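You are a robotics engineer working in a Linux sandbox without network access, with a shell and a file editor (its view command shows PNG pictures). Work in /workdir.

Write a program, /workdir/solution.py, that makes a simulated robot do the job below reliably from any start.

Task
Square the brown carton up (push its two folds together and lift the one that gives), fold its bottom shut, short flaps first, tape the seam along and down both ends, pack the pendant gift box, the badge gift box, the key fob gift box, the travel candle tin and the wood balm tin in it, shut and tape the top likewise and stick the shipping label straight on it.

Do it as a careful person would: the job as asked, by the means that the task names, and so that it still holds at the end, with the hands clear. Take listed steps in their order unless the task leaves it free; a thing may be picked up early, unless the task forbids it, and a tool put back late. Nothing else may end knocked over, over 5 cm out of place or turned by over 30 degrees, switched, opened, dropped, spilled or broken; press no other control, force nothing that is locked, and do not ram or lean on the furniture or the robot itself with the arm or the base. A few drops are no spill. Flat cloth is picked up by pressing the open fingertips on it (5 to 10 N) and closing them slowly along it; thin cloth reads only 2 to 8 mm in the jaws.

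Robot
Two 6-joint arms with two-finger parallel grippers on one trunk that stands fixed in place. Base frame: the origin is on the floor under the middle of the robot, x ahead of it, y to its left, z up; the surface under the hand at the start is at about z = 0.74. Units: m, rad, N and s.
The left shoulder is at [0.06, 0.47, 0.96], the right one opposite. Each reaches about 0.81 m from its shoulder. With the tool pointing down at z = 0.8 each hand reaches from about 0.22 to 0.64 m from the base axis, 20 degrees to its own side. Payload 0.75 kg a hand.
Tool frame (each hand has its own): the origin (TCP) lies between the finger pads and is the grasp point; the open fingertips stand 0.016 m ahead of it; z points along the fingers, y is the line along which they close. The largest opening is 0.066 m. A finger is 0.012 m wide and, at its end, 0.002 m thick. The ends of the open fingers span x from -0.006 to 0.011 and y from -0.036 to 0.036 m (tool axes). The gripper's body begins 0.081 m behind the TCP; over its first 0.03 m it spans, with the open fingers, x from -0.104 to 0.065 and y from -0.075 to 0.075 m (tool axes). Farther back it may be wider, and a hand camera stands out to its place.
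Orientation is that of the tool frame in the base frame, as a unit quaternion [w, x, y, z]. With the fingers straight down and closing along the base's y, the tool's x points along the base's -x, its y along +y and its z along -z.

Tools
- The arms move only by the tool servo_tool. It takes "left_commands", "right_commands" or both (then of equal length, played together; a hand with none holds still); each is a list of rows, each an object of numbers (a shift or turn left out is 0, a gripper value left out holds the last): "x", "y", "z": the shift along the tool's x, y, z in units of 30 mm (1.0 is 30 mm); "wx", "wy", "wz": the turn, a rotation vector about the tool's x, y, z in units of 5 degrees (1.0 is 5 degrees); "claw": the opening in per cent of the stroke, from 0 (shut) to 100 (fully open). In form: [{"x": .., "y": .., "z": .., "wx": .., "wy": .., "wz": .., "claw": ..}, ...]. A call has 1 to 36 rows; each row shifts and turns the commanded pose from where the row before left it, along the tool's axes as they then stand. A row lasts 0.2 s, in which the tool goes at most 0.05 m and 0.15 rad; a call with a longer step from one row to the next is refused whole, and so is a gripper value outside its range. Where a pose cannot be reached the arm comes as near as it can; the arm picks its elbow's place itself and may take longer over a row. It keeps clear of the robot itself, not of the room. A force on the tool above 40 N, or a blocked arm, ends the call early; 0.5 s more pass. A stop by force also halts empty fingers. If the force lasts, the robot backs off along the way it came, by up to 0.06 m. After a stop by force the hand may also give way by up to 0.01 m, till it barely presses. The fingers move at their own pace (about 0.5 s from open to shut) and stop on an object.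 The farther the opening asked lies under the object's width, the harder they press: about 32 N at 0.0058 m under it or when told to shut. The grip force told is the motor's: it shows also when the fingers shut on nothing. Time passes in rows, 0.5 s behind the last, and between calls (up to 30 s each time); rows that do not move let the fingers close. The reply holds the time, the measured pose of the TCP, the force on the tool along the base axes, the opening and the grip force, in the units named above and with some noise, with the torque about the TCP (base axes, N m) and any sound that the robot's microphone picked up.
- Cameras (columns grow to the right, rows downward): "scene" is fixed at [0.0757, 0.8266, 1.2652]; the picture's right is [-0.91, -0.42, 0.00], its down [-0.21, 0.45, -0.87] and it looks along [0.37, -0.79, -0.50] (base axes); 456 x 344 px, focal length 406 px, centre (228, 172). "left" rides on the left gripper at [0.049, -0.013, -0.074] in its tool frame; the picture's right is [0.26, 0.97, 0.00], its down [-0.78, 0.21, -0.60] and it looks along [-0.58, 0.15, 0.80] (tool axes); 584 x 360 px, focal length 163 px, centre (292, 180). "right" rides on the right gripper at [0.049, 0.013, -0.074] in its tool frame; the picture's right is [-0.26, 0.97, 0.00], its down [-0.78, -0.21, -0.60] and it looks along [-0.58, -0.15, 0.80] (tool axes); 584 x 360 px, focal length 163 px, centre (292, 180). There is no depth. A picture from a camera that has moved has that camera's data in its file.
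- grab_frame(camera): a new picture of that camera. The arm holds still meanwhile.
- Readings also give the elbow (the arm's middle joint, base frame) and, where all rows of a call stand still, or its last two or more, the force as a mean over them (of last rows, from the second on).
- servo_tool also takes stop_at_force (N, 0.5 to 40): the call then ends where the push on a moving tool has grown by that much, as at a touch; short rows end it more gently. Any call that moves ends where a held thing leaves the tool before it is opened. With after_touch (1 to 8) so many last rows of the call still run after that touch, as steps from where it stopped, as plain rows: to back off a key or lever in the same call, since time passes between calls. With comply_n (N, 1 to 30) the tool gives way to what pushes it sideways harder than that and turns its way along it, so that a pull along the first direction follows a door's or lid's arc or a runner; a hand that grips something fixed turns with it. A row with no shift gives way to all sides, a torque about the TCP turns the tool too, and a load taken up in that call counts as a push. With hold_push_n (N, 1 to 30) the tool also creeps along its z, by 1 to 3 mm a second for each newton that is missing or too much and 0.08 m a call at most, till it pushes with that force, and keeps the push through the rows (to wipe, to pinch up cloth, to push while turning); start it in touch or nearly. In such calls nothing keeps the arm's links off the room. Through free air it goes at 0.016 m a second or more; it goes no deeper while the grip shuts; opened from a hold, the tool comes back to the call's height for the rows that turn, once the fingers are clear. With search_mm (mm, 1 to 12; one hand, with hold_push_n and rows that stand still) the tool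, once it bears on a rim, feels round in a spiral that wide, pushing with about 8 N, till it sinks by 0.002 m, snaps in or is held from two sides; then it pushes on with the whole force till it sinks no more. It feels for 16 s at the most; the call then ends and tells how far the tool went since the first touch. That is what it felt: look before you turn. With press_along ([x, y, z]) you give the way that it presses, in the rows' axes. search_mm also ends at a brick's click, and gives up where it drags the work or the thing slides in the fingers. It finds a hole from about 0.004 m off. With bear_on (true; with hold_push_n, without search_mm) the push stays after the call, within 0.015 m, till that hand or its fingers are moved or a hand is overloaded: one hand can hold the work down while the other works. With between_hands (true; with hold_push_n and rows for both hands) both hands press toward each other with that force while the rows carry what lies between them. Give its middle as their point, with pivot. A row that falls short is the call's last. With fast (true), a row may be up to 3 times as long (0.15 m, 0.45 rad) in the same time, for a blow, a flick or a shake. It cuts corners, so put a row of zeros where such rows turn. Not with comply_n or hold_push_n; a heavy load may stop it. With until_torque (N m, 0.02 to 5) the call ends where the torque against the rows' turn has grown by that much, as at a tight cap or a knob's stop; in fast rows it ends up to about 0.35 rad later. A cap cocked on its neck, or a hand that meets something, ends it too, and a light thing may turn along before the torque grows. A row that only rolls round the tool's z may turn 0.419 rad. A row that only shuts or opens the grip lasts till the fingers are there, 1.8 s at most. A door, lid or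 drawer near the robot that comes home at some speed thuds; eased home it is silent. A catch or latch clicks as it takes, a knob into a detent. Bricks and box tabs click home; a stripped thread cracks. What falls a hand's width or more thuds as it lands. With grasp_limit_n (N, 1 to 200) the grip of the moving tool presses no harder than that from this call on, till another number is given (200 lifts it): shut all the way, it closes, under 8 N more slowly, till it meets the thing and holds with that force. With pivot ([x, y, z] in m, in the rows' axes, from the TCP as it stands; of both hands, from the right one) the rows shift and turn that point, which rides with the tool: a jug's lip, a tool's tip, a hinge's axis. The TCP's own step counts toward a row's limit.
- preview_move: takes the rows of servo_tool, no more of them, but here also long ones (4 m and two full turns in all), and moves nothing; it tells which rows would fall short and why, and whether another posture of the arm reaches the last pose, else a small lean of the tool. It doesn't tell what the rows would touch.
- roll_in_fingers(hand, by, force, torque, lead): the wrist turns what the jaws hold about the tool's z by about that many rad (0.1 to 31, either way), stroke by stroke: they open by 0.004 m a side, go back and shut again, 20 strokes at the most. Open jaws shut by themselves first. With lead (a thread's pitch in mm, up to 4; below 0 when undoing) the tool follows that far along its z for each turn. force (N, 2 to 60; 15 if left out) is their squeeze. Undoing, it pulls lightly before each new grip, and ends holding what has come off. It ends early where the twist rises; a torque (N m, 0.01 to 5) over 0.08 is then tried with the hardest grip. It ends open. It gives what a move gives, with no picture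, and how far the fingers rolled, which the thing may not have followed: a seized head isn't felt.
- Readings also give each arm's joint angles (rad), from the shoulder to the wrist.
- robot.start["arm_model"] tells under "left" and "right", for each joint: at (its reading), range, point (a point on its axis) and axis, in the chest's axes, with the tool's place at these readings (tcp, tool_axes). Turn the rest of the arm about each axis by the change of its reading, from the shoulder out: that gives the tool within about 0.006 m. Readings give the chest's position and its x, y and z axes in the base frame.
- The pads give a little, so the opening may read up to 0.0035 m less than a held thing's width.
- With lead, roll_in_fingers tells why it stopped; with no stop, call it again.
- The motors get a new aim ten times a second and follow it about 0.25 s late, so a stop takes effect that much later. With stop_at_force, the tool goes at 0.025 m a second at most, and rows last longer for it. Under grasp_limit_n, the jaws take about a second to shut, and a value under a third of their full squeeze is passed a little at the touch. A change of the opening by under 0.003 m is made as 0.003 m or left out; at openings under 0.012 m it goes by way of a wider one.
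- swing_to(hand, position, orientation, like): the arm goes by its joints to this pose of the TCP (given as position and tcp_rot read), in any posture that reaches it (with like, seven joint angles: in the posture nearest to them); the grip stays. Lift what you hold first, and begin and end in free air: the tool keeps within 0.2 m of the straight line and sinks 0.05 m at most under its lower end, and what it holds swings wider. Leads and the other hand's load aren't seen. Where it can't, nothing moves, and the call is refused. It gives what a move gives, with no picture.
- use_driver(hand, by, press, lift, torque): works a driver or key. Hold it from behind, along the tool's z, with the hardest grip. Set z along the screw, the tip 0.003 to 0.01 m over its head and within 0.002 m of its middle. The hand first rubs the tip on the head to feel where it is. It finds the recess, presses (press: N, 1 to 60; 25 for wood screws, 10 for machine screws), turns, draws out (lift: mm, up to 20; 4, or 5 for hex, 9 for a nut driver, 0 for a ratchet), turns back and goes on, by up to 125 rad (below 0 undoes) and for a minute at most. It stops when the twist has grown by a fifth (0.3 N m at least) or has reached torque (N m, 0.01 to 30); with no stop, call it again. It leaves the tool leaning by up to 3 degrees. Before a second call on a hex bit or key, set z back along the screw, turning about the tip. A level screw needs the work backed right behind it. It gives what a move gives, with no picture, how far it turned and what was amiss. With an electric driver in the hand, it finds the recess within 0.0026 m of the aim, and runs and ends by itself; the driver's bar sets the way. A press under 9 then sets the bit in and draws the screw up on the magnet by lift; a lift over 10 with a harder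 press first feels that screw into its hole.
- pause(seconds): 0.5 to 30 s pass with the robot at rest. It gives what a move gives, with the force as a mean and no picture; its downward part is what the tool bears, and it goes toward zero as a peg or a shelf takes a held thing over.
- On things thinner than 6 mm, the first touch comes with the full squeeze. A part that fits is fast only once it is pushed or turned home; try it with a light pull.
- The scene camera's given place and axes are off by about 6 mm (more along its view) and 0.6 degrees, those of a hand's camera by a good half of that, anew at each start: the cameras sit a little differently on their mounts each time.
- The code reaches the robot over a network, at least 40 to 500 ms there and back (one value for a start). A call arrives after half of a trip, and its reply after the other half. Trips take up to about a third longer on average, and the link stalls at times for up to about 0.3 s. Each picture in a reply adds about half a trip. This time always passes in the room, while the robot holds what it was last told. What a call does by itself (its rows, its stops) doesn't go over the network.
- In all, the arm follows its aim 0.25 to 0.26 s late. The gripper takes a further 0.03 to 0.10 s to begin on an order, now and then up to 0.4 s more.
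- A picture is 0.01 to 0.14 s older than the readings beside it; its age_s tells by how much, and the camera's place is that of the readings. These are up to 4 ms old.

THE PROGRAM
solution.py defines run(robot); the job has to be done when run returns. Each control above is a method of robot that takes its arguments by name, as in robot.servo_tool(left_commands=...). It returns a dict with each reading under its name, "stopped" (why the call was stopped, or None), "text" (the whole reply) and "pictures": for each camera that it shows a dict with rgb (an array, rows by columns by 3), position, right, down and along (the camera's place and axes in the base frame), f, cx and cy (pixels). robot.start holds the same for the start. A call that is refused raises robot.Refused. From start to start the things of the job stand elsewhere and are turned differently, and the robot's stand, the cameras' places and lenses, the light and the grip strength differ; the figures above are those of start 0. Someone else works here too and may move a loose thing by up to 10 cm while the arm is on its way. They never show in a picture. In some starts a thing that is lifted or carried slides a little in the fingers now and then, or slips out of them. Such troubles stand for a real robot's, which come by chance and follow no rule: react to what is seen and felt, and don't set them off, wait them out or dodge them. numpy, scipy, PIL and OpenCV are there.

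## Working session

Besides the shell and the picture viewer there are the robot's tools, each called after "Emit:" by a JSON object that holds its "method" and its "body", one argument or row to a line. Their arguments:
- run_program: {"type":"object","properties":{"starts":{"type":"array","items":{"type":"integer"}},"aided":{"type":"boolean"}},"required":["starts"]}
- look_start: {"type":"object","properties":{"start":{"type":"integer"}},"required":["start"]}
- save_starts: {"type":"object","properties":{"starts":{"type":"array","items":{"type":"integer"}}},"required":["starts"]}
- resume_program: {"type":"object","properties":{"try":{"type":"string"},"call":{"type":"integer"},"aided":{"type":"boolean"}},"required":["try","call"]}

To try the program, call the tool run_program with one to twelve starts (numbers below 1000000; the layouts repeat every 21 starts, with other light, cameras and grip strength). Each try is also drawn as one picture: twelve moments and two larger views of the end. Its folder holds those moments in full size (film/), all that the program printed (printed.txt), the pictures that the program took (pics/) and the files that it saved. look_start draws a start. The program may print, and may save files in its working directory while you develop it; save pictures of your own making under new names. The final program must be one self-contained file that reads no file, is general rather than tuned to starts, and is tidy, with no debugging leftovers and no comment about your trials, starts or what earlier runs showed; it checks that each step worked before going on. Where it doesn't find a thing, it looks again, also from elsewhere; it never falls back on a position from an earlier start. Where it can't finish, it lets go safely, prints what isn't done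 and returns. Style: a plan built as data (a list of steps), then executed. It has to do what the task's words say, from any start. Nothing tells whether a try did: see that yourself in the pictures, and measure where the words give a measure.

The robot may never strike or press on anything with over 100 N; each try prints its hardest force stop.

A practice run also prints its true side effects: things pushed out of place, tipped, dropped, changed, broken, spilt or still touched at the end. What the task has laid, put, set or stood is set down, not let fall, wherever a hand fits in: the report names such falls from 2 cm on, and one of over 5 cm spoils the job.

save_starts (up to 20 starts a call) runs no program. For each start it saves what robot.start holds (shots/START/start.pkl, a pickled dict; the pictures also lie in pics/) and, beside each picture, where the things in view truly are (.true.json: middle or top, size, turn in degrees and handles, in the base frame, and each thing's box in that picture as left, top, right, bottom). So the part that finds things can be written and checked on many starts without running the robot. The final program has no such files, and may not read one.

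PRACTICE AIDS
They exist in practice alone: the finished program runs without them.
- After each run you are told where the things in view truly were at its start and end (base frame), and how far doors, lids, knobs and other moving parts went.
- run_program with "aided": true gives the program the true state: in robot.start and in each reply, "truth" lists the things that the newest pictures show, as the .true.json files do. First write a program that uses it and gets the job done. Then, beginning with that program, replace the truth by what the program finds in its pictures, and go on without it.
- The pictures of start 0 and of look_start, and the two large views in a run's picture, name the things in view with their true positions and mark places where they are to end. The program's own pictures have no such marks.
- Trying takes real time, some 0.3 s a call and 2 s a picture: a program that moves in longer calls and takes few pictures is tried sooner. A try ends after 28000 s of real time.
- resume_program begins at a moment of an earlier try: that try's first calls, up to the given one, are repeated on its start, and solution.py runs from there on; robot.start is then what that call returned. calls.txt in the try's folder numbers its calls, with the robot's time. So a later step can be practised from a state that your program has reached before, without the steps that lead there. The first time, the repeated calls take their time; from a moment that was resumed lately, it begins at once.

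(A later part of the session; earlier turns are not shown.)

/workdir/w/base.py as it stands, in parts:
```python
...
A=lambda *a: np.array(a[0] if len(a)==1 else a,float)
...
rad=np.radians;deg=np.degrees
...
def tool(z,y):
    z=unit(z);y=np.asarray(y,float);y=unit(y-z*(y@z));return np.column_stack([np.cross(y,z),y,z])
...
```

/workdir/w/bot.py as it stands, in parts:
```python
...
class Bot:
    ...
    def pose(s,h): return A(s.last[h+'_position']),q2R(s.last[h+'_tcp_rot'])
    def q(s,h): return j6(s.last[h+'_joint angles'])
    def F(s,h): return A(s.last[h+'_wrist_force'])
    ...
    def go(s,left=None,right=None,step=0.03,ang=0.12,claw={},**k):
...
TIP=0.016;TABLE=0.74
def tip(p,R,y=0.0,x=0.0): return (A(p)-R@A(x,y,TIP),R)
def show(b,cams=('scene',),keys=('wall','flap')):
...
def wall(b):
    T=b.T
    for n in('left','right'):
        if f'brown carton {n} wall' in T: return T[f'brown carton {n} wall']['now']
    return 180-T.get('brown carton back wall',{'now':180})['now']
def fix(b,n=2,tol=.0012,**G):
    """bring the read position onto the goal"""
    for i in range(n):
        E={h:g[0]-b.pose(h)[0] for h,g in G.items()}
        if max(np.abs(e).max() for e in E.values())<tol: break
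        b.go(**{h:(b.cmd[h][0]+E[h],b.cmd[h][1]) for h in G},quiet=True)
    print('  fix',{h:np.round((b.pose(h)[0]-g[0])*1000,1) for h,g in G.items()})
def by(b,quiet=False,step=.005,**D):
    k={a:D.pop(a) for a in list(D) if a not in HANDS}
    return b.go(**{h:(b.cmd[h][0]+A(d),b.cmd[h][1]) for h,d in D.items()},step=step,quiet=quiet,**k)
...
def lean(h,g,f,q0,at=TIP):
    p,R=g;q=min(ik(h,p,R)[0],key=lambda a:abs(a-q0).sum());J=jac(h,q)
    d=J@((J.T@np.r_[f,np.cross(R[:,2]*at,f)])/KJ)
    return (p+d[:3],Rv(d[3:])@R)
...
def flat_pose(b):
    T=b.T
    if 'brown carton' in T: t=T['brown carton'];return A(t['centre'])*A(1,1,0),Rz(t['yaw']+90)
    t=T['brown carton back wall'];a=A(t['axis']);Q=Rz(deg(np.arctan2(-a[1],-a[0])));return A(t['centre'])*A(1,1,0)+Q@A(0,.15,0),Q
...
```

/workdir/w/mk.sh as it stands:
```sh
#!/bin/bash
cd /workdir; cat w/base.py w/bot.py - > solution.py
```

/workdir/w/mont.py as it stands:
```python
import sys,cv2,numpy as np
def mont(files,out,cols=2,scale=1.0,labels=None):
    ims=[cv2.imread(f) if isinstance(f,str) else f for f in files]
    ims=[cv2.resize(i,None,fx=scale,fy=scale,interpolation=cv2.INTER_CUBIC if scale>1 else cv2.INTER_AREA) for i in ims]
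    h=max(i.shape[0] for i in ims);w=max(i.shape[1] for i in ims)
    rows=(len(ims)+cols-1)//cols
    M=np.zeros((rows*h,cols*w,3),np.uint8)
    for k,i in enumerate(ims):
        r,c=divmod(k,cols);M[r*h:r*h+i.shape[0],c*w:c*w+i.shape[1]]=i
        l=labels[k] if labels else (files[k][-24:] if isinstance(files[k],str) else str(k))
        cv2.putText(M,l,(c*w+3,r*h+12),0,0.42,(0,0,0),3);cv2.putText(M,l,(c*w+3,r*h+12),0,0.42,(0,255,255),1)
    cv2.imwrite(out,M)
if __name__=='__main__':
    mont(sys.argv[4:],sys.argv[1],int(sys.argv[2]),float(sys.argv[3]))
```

View /workdir/w/a.png

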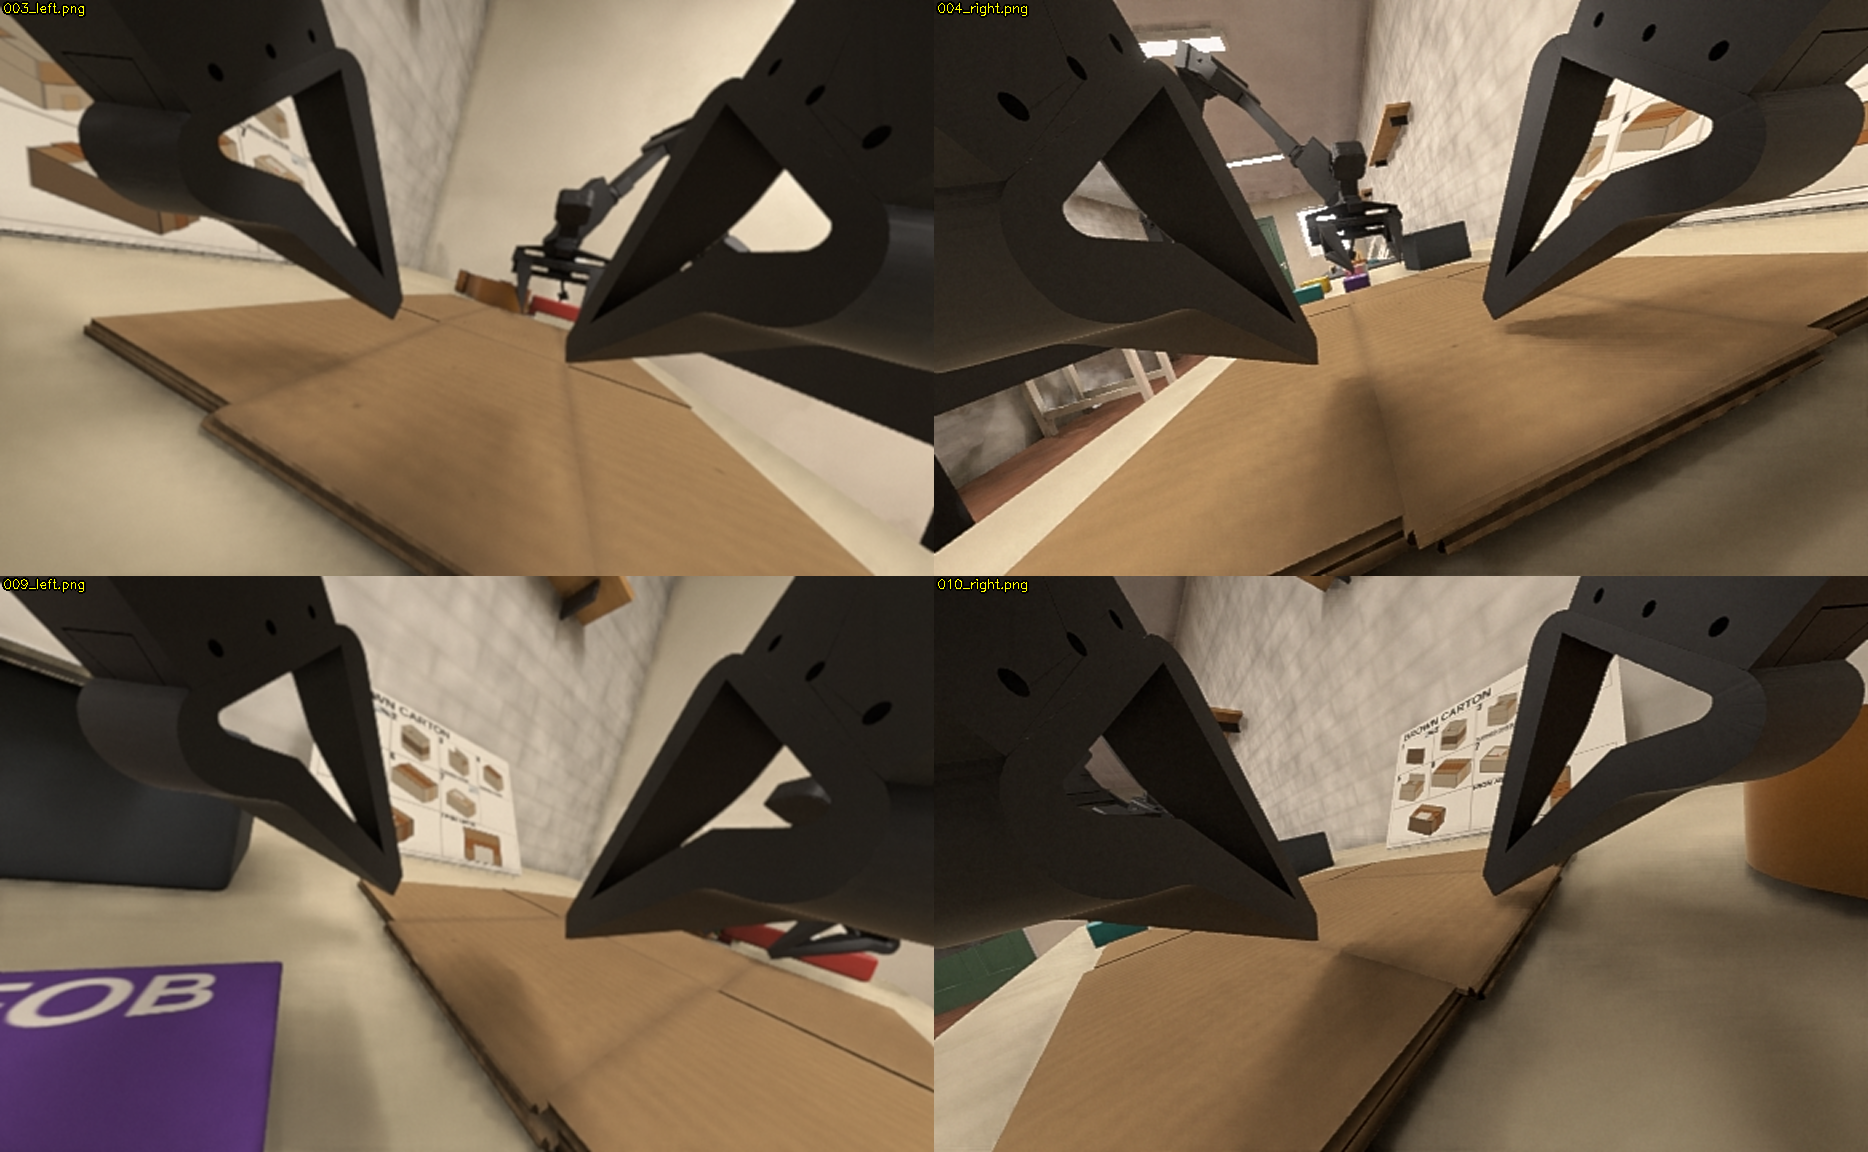

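```bash
cd /workdir; w/mk.sh <<'E'
def run(robot):
    b=Bot(robot)
    RL=lambda t: tool([0,-np.sin(rad(t)),-np.cos(rad(t))],Y)
    RR=lambda t: tool([0,np.sin(rad(t)),-np.cos(rad(t))],Y)
    C=A(.425,.105,0);Q=np.eye(3)
    L=lambda y,z,t=33: tip(C+Q@A(0,.11+y,z),Q@RL(t),y=0.033)
    R=lambda y,z,t=28: tip(C+Q@A(0,-.26+y,z),Q@RR(t),y=-0.033)
    b.go(left=L(.012,.86),right=R(-.012,.86),quiet=True)
    b.go(left=L(.012,.76),right=R(-.012,.76),quiet=True)
    for z in(.74,.735,.73,.725,.72):
        b.go(left=L(.012,z),right=R(-.012,z),quiet=True,step=.005)
        print(z,[((b.pose(h)[0]+b.pose(h)[1]@A(0,s*.033,TIP))[2].round(4),b.F(h)[2]) for h,s in(('left',1),('right',-1))])
    for zl,zr in((.734,.750),(.734,.753),(.734,.7555),(.734,.758)):
        b.go(left=L(.012,.765),right=R(-.012,.765),quiet=True)
        b.go(left=L(.005,zl),right=R(-.004,zr),quiet=True)
        fix(b,left=L(.004,zl),right=R(-.003,zr),n=3,tol=.0005)
        by(b,right=Q@A(0,.007,0),quiet=True)
        c=dict(b.cmd)
        for F,up in((8,0),(16,.01),(26,.02)):
            b.go(left=lean('left',c['left'],Q@A(0,-F,-1),b.q('left')),right=lean('right',(c['right'][0]+Z*up,c['right'][1]),Q@A(0,F,0),b.q('right')),step=.004,quiet=F<20)
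            if np.linalg.norm(b.F('left'))<F*.5: print('slipped');break
        show(b,('scene',))
        if wall(b)>10: show(b,('right','left'));return
        b.go(left=c['left'],right=c['right'],quiet=True,step=.01)
        by(b,left=[0,.012,0.015],right=[0,-.012,0.015],quiet=True)
        show(b,('left',));C,Q=flat_pose(b)
        if abs(C[1]-.105)>.03: return
E
```

```text
(no output)
```

Emit:
{"method": "run_program", "body": {
  "starts": [16],
  "aided": true
}}

```text
start 16: the program ran to its end; ended at 63 s after 56 calls; force stops 2, the hardest at 44 N; side effects: none; picture: runs/015_start16/film.png
truly, at the start (base frame, m): pendant gift box middle [0.31, 0.295, 0.753], turned -86.0 degrees; brown carton inside top [0.38, 0.105, 0.818], turned -90.0 degrees; badge gift box middle [0.315, 0.39, 0.756], turned -96.0 degrees; key fob gift box middle [0.395, 0.3, 0.751], turned -93.0 degrees; travel candle tin middle [0.405, 0.4, 0.759], turned -90.0 degrees; wood balm tin middle [0.435, -0.39, 0.752], turned -90.0 degrees; shipping label middle [0.54, 0.34, 0.815], turned -90.0 degrees; brown carton back bottom flap middle [0.336, -0.045, 0.751], turned to 0.0 degrees (shut 90.0, open 0.0); brown carton right bottom flap middle [0.34, -0.08, 0.744], turned to -0.0 degrees (shut 90.0, open 0.0); brown carton back wall middle [0.425, -0.045, 0.751], turned to 178.0 degrees (shut 90.0, open 0.0); brown carton front bottom flap middle [0.336, 0.105, 0.742], turned to 0.0 degrees (shut 90.0, open 0.0); brown carton left bottom flap middle [0.34, 0.14, 0.748], turned to 0.0 degrees (shut 90.0, open 0.0); brown carton right wall middle [0.425, -0.08, 0.744], turned to 2.0 degrees (shut 90.0, open 0.0); brown carton left wall middle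 [0.425, 0.14, 0.748], turned to 2.0 degrees (shut 90.0, open 0.0); label feeder middle [0.566, 0.34, 0.777], turned -90.0 degrees; brown carton back top flap middle [0.514, -0.045, 0.751], turned to 0.0 degrees (shut 90.0, open 0.0)
truly, at the end (base frame, m): brown carton middle [0.426, 0.064, 0.742], turned -88.0 degrees; pendant gift box middle [0.31, 0.295, 0.753], turned -86.0 degrees; brown carton inside top [0.381, 0.063, 0.818], turned -88.0 degrees; badge gift box middle [0.315, 0.39, 0.756], turned -96.0 degrees; key fob gift box middle [0.395, 0.3, 0.751], turned -93.0 degrees; travel candle tin middle [0.405, 0.4, 0.759], turned -90.0 degrees; wood balm tin middle [0.435, -0.39, 0.752], turned -90.0 degrees; shipping label middle [0.545, 0.339, 0.815], turned -90.0 degrees; brown carton right wall middle [0.433, -0.121, 0.744], turned to 2.0 degrees (shut 90.0, open 0.0); brown carton back wall middle [0.431, -0.086, 0.751], turned to 178.0 degrees (shut 90.0, open 0.0); brown carton right bottom flap middle [0.348, -0.124, 0.744], turned to 0.1 degrees (shut 90.0, open 0.0); brown carton left wall middle [0.424, 0.099, 0.748], turned to 2.0 degrees (shut 90.0, open 0.0); brown carton back bottom flap middle [0.343, -0.089, 0.751], turned to 0.0 degrees (shut 90.0, open 0.0); brown carton left top flap middle [0.509, 0.103, 0.748], turned to 0.0 degrees (shut 90.0, open 0.0); brown carton back top flap middle [0.52, -0.082, 0.751], turned to 0.0 degrees (shut 90.0, open 0.0); brown carton left bottom flap middle [0.339, 0.096, 0.748], turned to 0.0 degrees (shut 90.0, open 0.0)
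truly, parts that move: brown carton back bottom flap turns from 90 (shut) to 0 (open) degrees: 0 at the start, 0 to 0 on the way, 0 at the end; brown carton right bottom flap turns from 90 (shut) to 0 (open) degrees: -0 at the start, -0 to 0.1 on the way, 0.1 at the end; brown carton back wall turns from 90 (shut) to 0 (open) degrees: 178 at the start, 176.1 to 178 on the way, 178 at the end; brown carton front bottom flap turns from 90 (shut) to 0 (open) degrees: 0 at the start, 0 to 0.1 on the way, 0.1 at the end; brown carton left bottom flap turns from 90 (shut) to 0 (open) degrees: 0 at the start, 0 to 0 on the way, 0 at the end; brown carton right wall turns from 90 (shut) to 0 (open) degrees: 2 at the start, 2 to 3.8 on the way, 2 at the end; brown carton left wall turns from 90 (shut) to 0 (open) degrees: 2 at the start, 2 to 3.9 on the way, 2 at the end; brown carton back top flap turns from 90 (shut) to 0 (open) degrees: 0 at the start, 0 to 0 on the way, 0 at the end
0.74 [(np.float64(0.7439), np.float64(3.3)), (np.float64(0.7448), np.float64(2.0))]
0.735 [(np.float64(0.7377), np.float64(3.1)), (np.float64(0.7426), np.float64(11.4))]
0.73 [(np.float64(0.7324), np.float64(5.3)), (np.float64(0.7424), np.float64(22.8))]
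0.725 [(np.float64(0.7318), np.float64(16.4)), (np.float64(0.7421), np.float64(29.3))]
0.72 [(np.float64(0.732), np.float64(7.1)), (np.float64(0.7424), np.float64(6.1))]
  fix {'left': array([ 0.9, -0.6,  0.2]), 'right': array([ 0.2,  0.5, -0.6])}
16 l goal [0.399 0.145 0.775] err [30.2 53.7 -9.5] [ 2.2 -1.7  3.7] F [-2.7 25.3  1.5] gap 0.0661  t 19.9
16 r goal [ 0.393 -0.072  0.813] err [ 29.5 -55.6 -28.2] [-3.7  1.1 -4.1] F [ -0.3 -22.9  -4.5] gap 0.0661  t 19.9
   >> 17 lewa 3.9; bawa 176.1; leto 0; ribo -0; lebo 0; frto 0.2; babo 0; bato 0; frbo 0
   >> 20 C [0.431, 0.11, 0.742] yaw -91.0 tilt 0; lewa 2; bawa 178; leto 0; ribo -0; lebo 0; babo 0; frto 0.2; bato 0
  fix {'left': array([ 0.2, -0. , -0.4]), 'right': array([ 0.4,  0.9, -0. ])}
29 l goal [0.406 0.147 0.774] err [32.8 56.8 -7.9] [ 2.  -1.6  4.5] F [-5.  27.1  2.8] gap 0.0661  t 35.0
29 r goal [ 0.395 -0.065  0.816] err [ 29.3 -57.1 -29.7] [-3.9  1.5 -3.7] F [ -2.8 -27.5  -3.2] gap 0.0661  t 35.0
   >> 30 C [0.435, 0.114, 0.742] yaw -93.0 tilt 0; riwa 3.6; lewa 3.6; bawa 176.4; leto 0; ribo 0.1; lebo 0; frto 0.2; bato 0
   >> 33 C [0.435, 0.114, 0.742] yaw -93.0 tilt 0; riwa 2; lewa 2; leto 0; bawa 178; ribo 0.1; bato 0
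  fix {'left': array([-0.7, -2.1, -0.8]), 'right': array([ 2. , -0.8, -0. ])}
slipped
   >> 41 C [0.43, 0.091, 0.742] yaw -90.0 tilt 0; riwa 2; bawa 178; lewa 2; ribo 0.1; babo 0; leto 0; lebo 0; bato 0
   >> 44 C [0.43, 0.091, 0.742] yaw -90.0 tilt 0; riwa 2; bawa 178; lewa 2; ribo 0.1; leto 0; babo 0; bato 0; lebo 0
  fix {'left': array([ 0.2, -0.6, -0.8]), 'right': array([ 0.2,  1.3, -0. ])}
slipped
   >> 53 C [0.426, 0.064, 0.742] yaw -88.0 tilt 0; bawa 178; riwa 2; lewa 2; ribo 0.1; babo 0; leto 0; lebo 0; bato 0
   >> 56 C [0.426, 0.064, 0.742] yaw -88.0 tilt 0; riwa 2; bawa 178; ribo 0.1; lewa 2; babo 0; leto 0; bato 0; lebo 0
```

```bash
cd /workdir; ls; ls w runs; cat w/base.py; cat w/bot.py; cat w/mk.sh; cat w/v.py
```

```text
pics
runs
shots
solution.py
start0
w
runs:
003_start4
004_start4
005_start4
006_start14
007_start14
008_start16
009_start16
010_start16
011_start16
012_start16
013_start16
014_start16
015_start16

w:
a.png
b.png
base.py
bot.py
c.png
g.py
mk.sh
mont.py
rect.py
stiff.py
truth.py
v.py
import numpy as np, cv2, pickle, time
from scipy.spatial.transform import Rotation as Rot
A=lambda *a: np.array(a[0] if len(a)==1 else a,float)
X,Y,Z=np.eye(3)
rad=np.radians;deg=np.degrees
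def unit(v):
    v=np.asarray(v,float);return v/np.linalg.norm(v)
def q2R(q): return Rot.from_quat([q[1],q[2],q[3],q[0]]).as_matrix()
def R2q(R):
    q=Rot.from_matrix(R).as_quat();return [float(q[3]),float(q[0]),float(q[1]),float(q[2])]
def rv(R): return Rot.from_matrix(R).as_rotvec()
def Rv(v): return Rot.from_rotvec(v).as_matrix()
def Rx(d): return Rv(X*rad(d))
def Ry(d): return Rv(Y*rad(d))
def Rz(d): return Rv(Z*rad(d))
def tool(z,y):
    z=unit(z);y=np.asarray(y,float);y=unit(y-z*(y@z));return np.column_stack([np.cross(y,z),y,z])
def toolx(z,x):
    z=unit(z);x=np.asarray(x,float);x=unit(x-z*(x@z));return np.column_stack([x,np.cross(z,x),z])
DOWN=tool([0,0,-1],[0,1,0])
SH={'left':A(0.06,0.47,0.96),'right':A(0.06,-0.47,0.96)}
SG={'left':A(-1,1,1,-1,1,-1),'right':A(1,1,1,1,1,1)}
LO=A(-3.054,-1.815,0.035,-3.054,-1.833,-3.054);HI=A(3.054,1.222,3.107,3.054,2.199,3.054)
T0=np.column_stack([-Z,Y,X])
L1=np.hypot(.06,.3);A1=np.arctan2(.06,.3);L2=.3;L3=.2
def fk(h,q,links=False):
    q=A(q)*SG[h];R=Rv(Z*q[0])@Rv(Y*q[1]);e=SH[h]+R@A(.06,0,.3)
    R=R@Rv(Y*(q[2]-np.pi/2));w=e+R@X*L2
    R=R@Rv(X*q[3])@Rv(Y*q[4])@Rv(X*q[5]);p=w+R@X*L3
    return (p,R@T0,e,w) if links else (p,R@T0)
def ik(h,p,R):
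    """both wrist branches; returns list of q, and the reach"""
    w=A(p)-R[:,2]*L3-SH[h];d=np.linalg.norm(w);q1=np.arctan2(w[1],w[0])
    dd=np.clip(d,0.05,L1+L2-1e-6)
    el=np.arccos(np.clip((dd*dd-L1*L1-L2*L2)/(2*L1*L2),-1,1))
    pitch=np.arctan2(-w[2],np.hypot(w[0],w[1]))-np.arctan2(L2*np.sin(el),L1+L2*np.cos(el))
    q2=pitch+np.pi/2-A1;q3=el+A1
    M=(Rv(Z*q1)@Rv(Y*(q2+q3-np.pi/2))).T@R@T0.T
    out=[]
    for s in(1,-1):
        b=s*np.arccos(np.clip(M[0,0],-1,1));a=np.arctan2(s*M[1,0],-s*M[2,0]);c=np.arctan2(s*M[0,1],s*M[0,2])
        out.append(A(q1,q2,q3,a,b,c)*SG[h])
    return out,d
def margin(q): return float(np.min(np.minimum(q-LO,HI-q)))
def j6(q): return A([q[i] for i in(0,1,3,4,5,6)])
def jac(h,q):
    p,R=fk(h,q);J=np.zeros((6,6))
    for i in range(6):
        d=A(q).copy();d[i]+=1e-5;p2,R2=fk(h,d);J[:3,i]=(p2-p)/1e-5;J[3:,i]=rv(R2@R.T)/1e-5
    return J
HANDS=('left','right')
class Bot:
    def __init__(s,robot):
        s.r=robot;s.last=robot.start
        s.cmd={h:s.pose(h) for h in HANDS};s.n=0
    def pose(s,h): return A(s.last[h+'_position']),q2R(s.last[h+'_tcp_rot'])
    def q(s,h): return j6(s.last[h+'_joint angles'])
    def F(s,h): return A(s.last[h+'_wrist_force'])
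    def gap(s,h): return s.last[h+'_finger_gap']
    def play(s,paths,claw={},quiet=False,**k):
        """paths: hand -> list of (p,R), equal length"""
        rows={};
        for h,P in paths.items():
            p0,R0=s.cmd[h];rr=[];q=s.q(h)
            for i,(p,R) in enumerate(P):
                Q,d=ik(h,p,R);q=min(Q,key=lambda a:np.abs(a-q).sum())
                if d>0.598 or margin(q)<0.0: print('  !!',h,'row',i,'reach %.3f'%d,np.round(q,2))
                d=R0.T@(p-p0)/0.03;w=deg(rv(R0.T@R))/5
                rr.append(dict(zip(('x','y','z','wx','wy','wz'),map(float,(*d,*w)))));p0,R0=p,R
            if h in claw: rr[0]['claw']=float(claw[h])
            rows[h]=rr
        n=len(rr)
        for i in range(0,n,36):
            s.last=s.r.servo_tool(**{h+'_commands':r[i:i+36] for h,r in rows.items()},**k);s.n+=1
            if s.last['stopped']: break
        for h,P in paths.items():
            with open('log.pkl','ab') as f: pickle.dump((s.n,h,P[-1],{k:v for k,v in s.last.items() if k.startswith(h) or k=='stopped'}),f)
            s.cmd[h]=s.pose(h) if s.last['stopped'] else P[-1]
            p,R=P[-1];q,Q=s.pose(h)
            if not quiet: print(s.n,h[0],'goal',np.round(p,3),'err',np.round((q-p)*1000,1),np.round(deg(rv(Q@R.T)),1),'F',s.F(h),'gap',s.gap(h),s.last['stopped'] or '','t',s.last['clock'])
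        return s.last
    def go(s,left=None,right=None,step=0.03,ang=0.12,claw={},**k):
        G={h:([g] if isinstance(g,tuple) else g) for h,g in(('left',left),('right',right)) if g is not None}
        paths={h:[] for h in G};cur={h:s.cmd[h] for h in G}
        for j in range(len(next(iter(G.values())))):
            tg={h:(A(G[h][j][0]),cur[h][1] if G[h][j][1] is None else G[h][j][1]) for h in G}
            n=max(1,*[int(np.ceil(max(np.linalg.norm(tg[h][0]-cur[h][0])/step,np.linalg.norm(rv(cur[h][1].T@tg[h][1]))/ang)-1e-6)) for h in G])
            for h in G:
                (p0,R0),(p,R)=cur[h],tg[h];w=rv(R0.T@R)
                paths[h]+=[(p0+(p-p0)*i/n,R0@Rv(w*i/n)) for i in range(1,n+1)];cur[h]=tg[h]
        return s.play(paths,claw,**k)
    def mv(s,h,p,R=None,claw=None,**k): return s.go(**{h:(p,R)},claw={} if claw is None else {h:claw},**k)
    def grip(s,h,c,**k): return s.play({h:[s.cmd[h]]},{h:c},**k)
    def swing(s,h,p,R,br=None):
        Q,d=ik(h,p,R);q0=s.q(h)
        Q=[q for q in Q if margin(q)>0] or Q
        q=min(Q,key=lambda a:np.abs(a-q0).sum()) if br is None else ik(h,p,R)[0][br]
        s.last=s.r.swing_to(hand=h,position=[float(v) for v in p],orientation=R2q(R),like=[float(v) for v in(q[0],q[1],0,*q[2:])]);s.n+=1
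        s.cmd[h]=(A(p),R);q_,Q=s.pose(h)
        print(s.n,h[0],'swing',np.round(p,3),'reach %.3f'%d,'err',np.round((q_-p)*1000,1),np.round(deg(rv(Q@R.T)),1),np.round(q,2),s.last['stopped'] or '','t',s.last['clock'])
    def pic(s,c):
        r=s.r.grab_frame(camera=c);s.n+=1;s.truth=r.get('truth');return r['pictures'][c] if r['pictures'] else None
    def tell(s,*keys):
        for t in s.truth or []:
            if any(k in t['name'] for k in keys): print('     ',t['name'].replace('brown carton','c'),t.get('centre'),*[f'{k} {t[k]}' for k in('yaw','tilt','now') if k in t])
np.set_printoptions(suppress=True,linewidth=200)
TIP=0.016;TABLE=0.74
def tip(p,R,y=0.0,x=0.0): return (A(p)-R@A(x,y,TIP),R)
def show(b,cams=('scene',),keys=('wall','flap')):
    T={}
    for c in cams:
        b.pic(c);T.update({t['name']:t for t in b.truth or []})
    b.T=T;o=[]
    for n,t in T.items():
        if n=='brown carton': o.insert(0,f"C {t['centre']} yaw {t['yaw']} tilt {t['tilt']}")
        elif 'now' in t: o.append(''.join(w[:2] for w in n.split()[2:4])+' %g'%t['now'])
        elif 'gun' in n and 'gun' in keys: o.append(f"gun {t['centre']} yaw {t['yaw']} tilt {t['tilt']} h {t.get('handles')}")
        elif 'tape' in n and 'gun' not in n: o.append(str(t))
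    print('   >>',b.n,'; '.join(o))

def wall(b):
    T=b.T
    for n in('left','right'):
        if f'brown carton {n} wall' in T: return T[f'brown carton {n} wall']['now']
    return 180-T.get('brown carton back wall',{'now':180})['now']
def fix(b,n=2,tol=.0012,**G):
    """bring the read position onto the goal"""
    for i in range(n):
        E={h:g[0]-b.pose(h)[0] for h,g in G.items()}
        if max(np.abs(e).max() for e in E.values())<tol: break
        b.go(**{h:(b.cmd[h][0]+E[h],b.cmd[h][1]) for h in G},quiet=True)
    print('  fix',{h:np.round((b.pose(h)[0]-g[0])*1000,1) for h,g in G.items()})
def by(b,quiet=False,step=.005,**D):
    k={a:D.pop(a) for a in list(D) if a not in HANDS}
    return b.go(**{h:(b.cmd[h][0]+A(d),b.cmd[h][1]) for h,d in D.items()},step=step,quiet=quiet,**k)
KJ=A(75,250,220,75,150,13)
def lean(h,g,f,q0,at=TIP):
    p,R=g;q=min(ik(h,p,R)[0],key=lambda a:abs(a-q0).sum());J=jac(h,q)
    d=J@((J.T@np.r_[f,np.cross(R[:,2]*at,f)])/KJ)
    return (p+d[:3],Rv(d[3:])@R)
def touch(b,h,d,force=3.0):
    by(b,**{h:d},step=.002,stop_at_force=force,quiet=True)
    p,R=b.pose(h);print('  touch',h,b.last['stopped'],np.round(p,4),b.F(h));return p,R
def flat_pose(b):
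    T=b.T
    if 'brown carton' in T: t=T['brown carton'];return A(t['centre'])*A(1,1,0),Rz(t['yaw']+90)
    t=T['brown carton back wall'];a=A(t['axis']);Q=Rz(deg(np.arctan2(-a[1],-a[0])));return A(t['centre'])*A(1,1,0)+Q@A(0,.15,0),Q
def camat(h,pos,z,x):
    R=toolx(z,x);return (A(pos)-R@A(.049,.013 if h=='right' else -.013,-.074),R)
#!/bin/bash
cd /workdir; cat w/base.py w/bot.py - > solution.py
import sys,glob,cv2,os
sys.path.insert(0,'/workdir/w')
from mont import mont
# usage: v.py run cols scale [filter numbers...]
run=sorted(glob.glob('/workdir/runs/*'))[-1] if sys.argv[1]=='-' else glob.glob(f'/workdir/runs/{int(sys.argv[1]):03d}_*')[0]
fs=[f for f in sorted(glob.glob(run+'/pics/*.png'),key=lambda f:int(os.path.basename(f).split('_')[0])) if not os.path.basename(f).startswith('000')]
sel=sys.argv[4:]
if sel and sel[0] in('left','right','scene'): fs=[f for f in fs if sel[0] in f];sel=sel[1:]
if sel and ':' in sel[0]: fs=eval('fs['+sel[0]+']')
elif sel: fs=[f for f in fs if str(int(os.path.basename(f).split('_')[0])) in sel]
ims=[cv2.imread(f) for f in fs];ims=[i if 'scene' in f else i[::-1,::-1].copy() for i,f in zip(ims,fs)]
mont(ims,'/workdir/w/a.png',int(sys.argv[2]),float(sys.argv[3]),[os.path.basename(f) for f in fs]);print(run,[os.path.basename(f)[:-4] for f in fs])
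```

```bash
cd /workdir; tail -n 60 solution.py; cat runs/015_start16/printed.txt | head -60; ls runs/015_start16
```

```text
        elif 'gun' in n and 'gun' in keys: o.append(f"gun {t['centre']} yaw {t['yaw']} tilt {t['tilt']} h {t.get('handles')}")
        elif 'tape' in n and 'gun' not in n: o.append(str(t))
    print('   >>',b.n,'; '.join(o))

def wall(b):
    T=b.T
    for n in('left','right'):
        if f'brown carton {n} wall' in T: return T[f'brown carton {n} wall']['now']
    return 180-T.get('brown carton back wall',{'now':180})['now']
def fix(b,n=2,tol=.0012,**G):
    """bring the read position onto the goal"""
    for i in range(n):
        E={h:g[0]-b.pose(h)[0] for h,g in G.items()}
        if max(np.abs(e).max() for e in E.values())<tol: break
        b.go(**{h:(b.cmd[h][0]+E[h],b.cmd[h][1]) for h in G},quiet=True)
    print('  fix',{h:np.round((b.pose(h)[0]-g[0])*1000,1) for h,g in G.items()})
def by(b,quiet=False,step=.005,**D):
    k={a:D.pop(a) for a in list(D) if a not in HANDS}
    return b.go(**{h:(b.cmd[h][0]+A(d),b.cmd[h][1]) for h,d in D.items()},step=step,quiet=quiet,**k)
KJ=A(75,250,220,75,150,13)
def lean(h,g,f,q0,at=TIP):
    p,R=g;q=min(ik(h,p,R)[0],key=lambda a:abs(a-q0).sum());J=jac(h,q)
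    d=J@((J.T@np.r_[f,np.cross(R[:,2]*at,f)])/KJ)
    return (p+d[:3],Rv(d[3:])@R)
def touch(b,h,d,force=3.0):
    by(b,**{h:d},step=.002,stop_at_force=force,quiet=True)
    p,R=b.pose(h);print('  touch',h,b.last['stopped'],np.round(p,4),b.F(h));return p,R
def flat_pose(b):
    T=b.T
    if 'brown carton' in T: t=T['brown carton'];return A(t['centre'])*A(1,1,0),Rz(t['yaw']+90)
    t=T['brown carton back wall'];a=A(t['axis']);Q=Rz(deg(np.arctan2(-a[1],-a[0])));return A(t['centre'])*A(1,1,0)+Q@A(0,.15,0),Q
def camat(h,pos,z,x):
    R=toolx(z,x);return (A(pos)-R@A(.049,.013 if h=='right' else -.013,-.074),R)
def run(robot):
    b=Bot(robot)
    RL=lambda t: tool([0,-np.sin(rad(t)),-np.cos(rad(t))],Y)
    RR=lambda t: tool([0,np.sin(rad(t)),-np.cos(rad(t))],Y)
    C=A(.425,.105,0);Q=np.eye(3)
    L=lambda y,z,t=33: tip(C+Q@A(0,.11+y,z),Q@RL(t),y=0.033)
    R=lambda y,z,t=28: tip(C+Q@A(0,-.26+y,z),Q@RR(t),y=-0.033)
    b.go(left=L(.012,.86),right=R(-.012,.86),quiet=True)
    b.go(left=L(.012,.76),right=R(-.012,.76),quiet=True)
    for z in(.74,.735,.73,.725,.72):
        b.go(left=L(.012,z),right=R(-.012,z),quiet=True,step=.005)
        print(z,[((b.pose(h)[0]+b.pose(h)[1]@A(0,s*.033,TIP))[2].round(4),b.F(h)[2]) for h,s in(('left',1),('right',-1))])
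    for zl,zr in((.734,.750),(.734,.753),(.734,.7555),(.734,.758)):
        b.go(left=L(.012,.765),right=R(-.012,.765),quiet=True)
        b.go(left=L(.005,zl),right=R(-.004,zr),quiet=True)
        fix(b,left=L(.004,zl),right=R(-.003,zr),n=3,tol=.0005)
        by(b,right=Q@A(0,.007,0),quiet=True)
        c=dict(b.cmd)
        for F,up in((8,0),(16,.01),(26,.02)):
            b.go(left=lean('left',c['left'],Q@A(0,-F,-1),b.q('left')),right=lean('right',(c['right'][0]+Z*up,c['right'][1]),Q@A(0,F,0),b.q('right')),step=.004,quiet=F<20)
            if np.linalg.norm(b.F('left'))<F*.5: print('slipped');break
        show(b,('scene',))
        if wall(b)>10: show(b,('right','left'));return
        b.go(left=c['left'],right=c['right'],quiet=True,step=.01)
        by(b,left=[0,.012,0.015],right=[0,-.012,0.015],quiet=True)
        show(b,('left',));C,Q=flat_pose(b)
        if abs(C[1]-.105)>.03: return
0.74 [(np.float64(0.7439), np.float64(3.3)), (np.float64(0.7448), np.float64(2.0))]
0.735 [(np.float64(0.7377), np.float64(3.1)), (np.float64(0.7426), np.float64(11.4))]
0.73 [(np.float64(0.7324), np.float64(5.3)), (np.float64(0.7424), np.float64(22.8))]
0.725 [(np.float64(0.7318), np.float64(16.4)), (np.float64(0.7421), np.float64(29.3))]
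0.72 [(np.float64(0.732), np.float64(7.1)), (np.float64(0.7424), np.float64(6.1))]
  fix {'left': array([ 0.9, -0.6,  0.2]), 'right': array([ 0.2,  0.5, -0.6])}
16 l goal [0.399 0.145 0.775] err [30.2 53.7 -9.5] [ 2.2 -1.7  3.7] F [-2.7 25.3  1.5] gap 0.0661  t 19.9
16 r goal [ 0.393 -0.072  0.813] err [ 29.5 -55.6 -28.2] [-3.7  1.1 -4.1] F [ -0.3 -22.9  -4.5] gap 0.0661  t 19.9
   >> 17 lewa 3.9; bawa 176.1; leto 0; ribo -0; lebo 0; frto 0.2; babo 0; bato 0; frbo 0
   >> 20 C [0.431, 0.11, 0.742] yaw -91.0 tilt 0; lewa 2; bawa 178; leto 0; ribo -0; lebo 0; babo 0; frto 0.2; bato 0
  fix {'left': array([ 0.2, -0. , -0.4]), 'right': array([ 0.4,  0.9, -0. ])}
29 l goal [0.406 0.147 0.774] err [32.8 56.8 -7.9] [ 2.  -1.6  4.5] F [-5.  27.1  2.8] gap 0.0661  t 35.0
29 r goal [ 0.395 -0.065  0.816] err [ 29.3 -57.1 -29.7] [-3.9  1.5 -3.7] F [ -2.8 -27.5  -3.2] gap 0.0661  t 35.0
   >> 30 C [0.435, 0.114, 0.742] yaw -93.0 tilt 0; riwa 3.6; lewa 3.6; bawa 176.4; leto 0; ribo 0.1; lebo 0; frto 0.2; bato 0
   >> 33 C [0.435, 0.114, 0.742] yaw -93.0 tilt 0; riwa 2; lewa 2; leto 0; bawa 178; ribo 0.1; bato 0
  fix {'left': array([-0.7, -2.1, -0.8]), 'right': array([ 2. , -0.8, -0. ])}
slipped
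   >> 41 C [0.43, 0.091, 0.742] yaw -90.0 tilt 0; riwa 2; bawa 178; lewa 2; ribo 0.1; babo 0; leto 0; lebo 0; bato 0
   >> 44 C [0.43, 0.091, 0.742] yaw -90.0 tilt 0; riwa 2; bawa 178; lewa 2; ribo 0.1; leto 0; babo 0; bato 0; lebo 0
  fix {'left': array([ 0.2, -0.6, -0.8]), 'right': array([ 0.2,  1.3, -0. ])}
slipped
   >> 53 C [0.426, 0.064, 0.742] yaw -88.0 tilt 0; bawa 178; riwa 2; lewa 2; ribo 0.1; babo 0; leto 0; lebo 0; bato 0
   >> 56 C [0.426, 0.064, 0.742] yaw -88.0 tilt 0; riwa 2; bawa 178; ribo 0.1; lewa 2; babo 0; leto 0; bato 0; lebo 0
calls.txt
film
film.png
log.pkl
pics
printed.txt
solution.py
```

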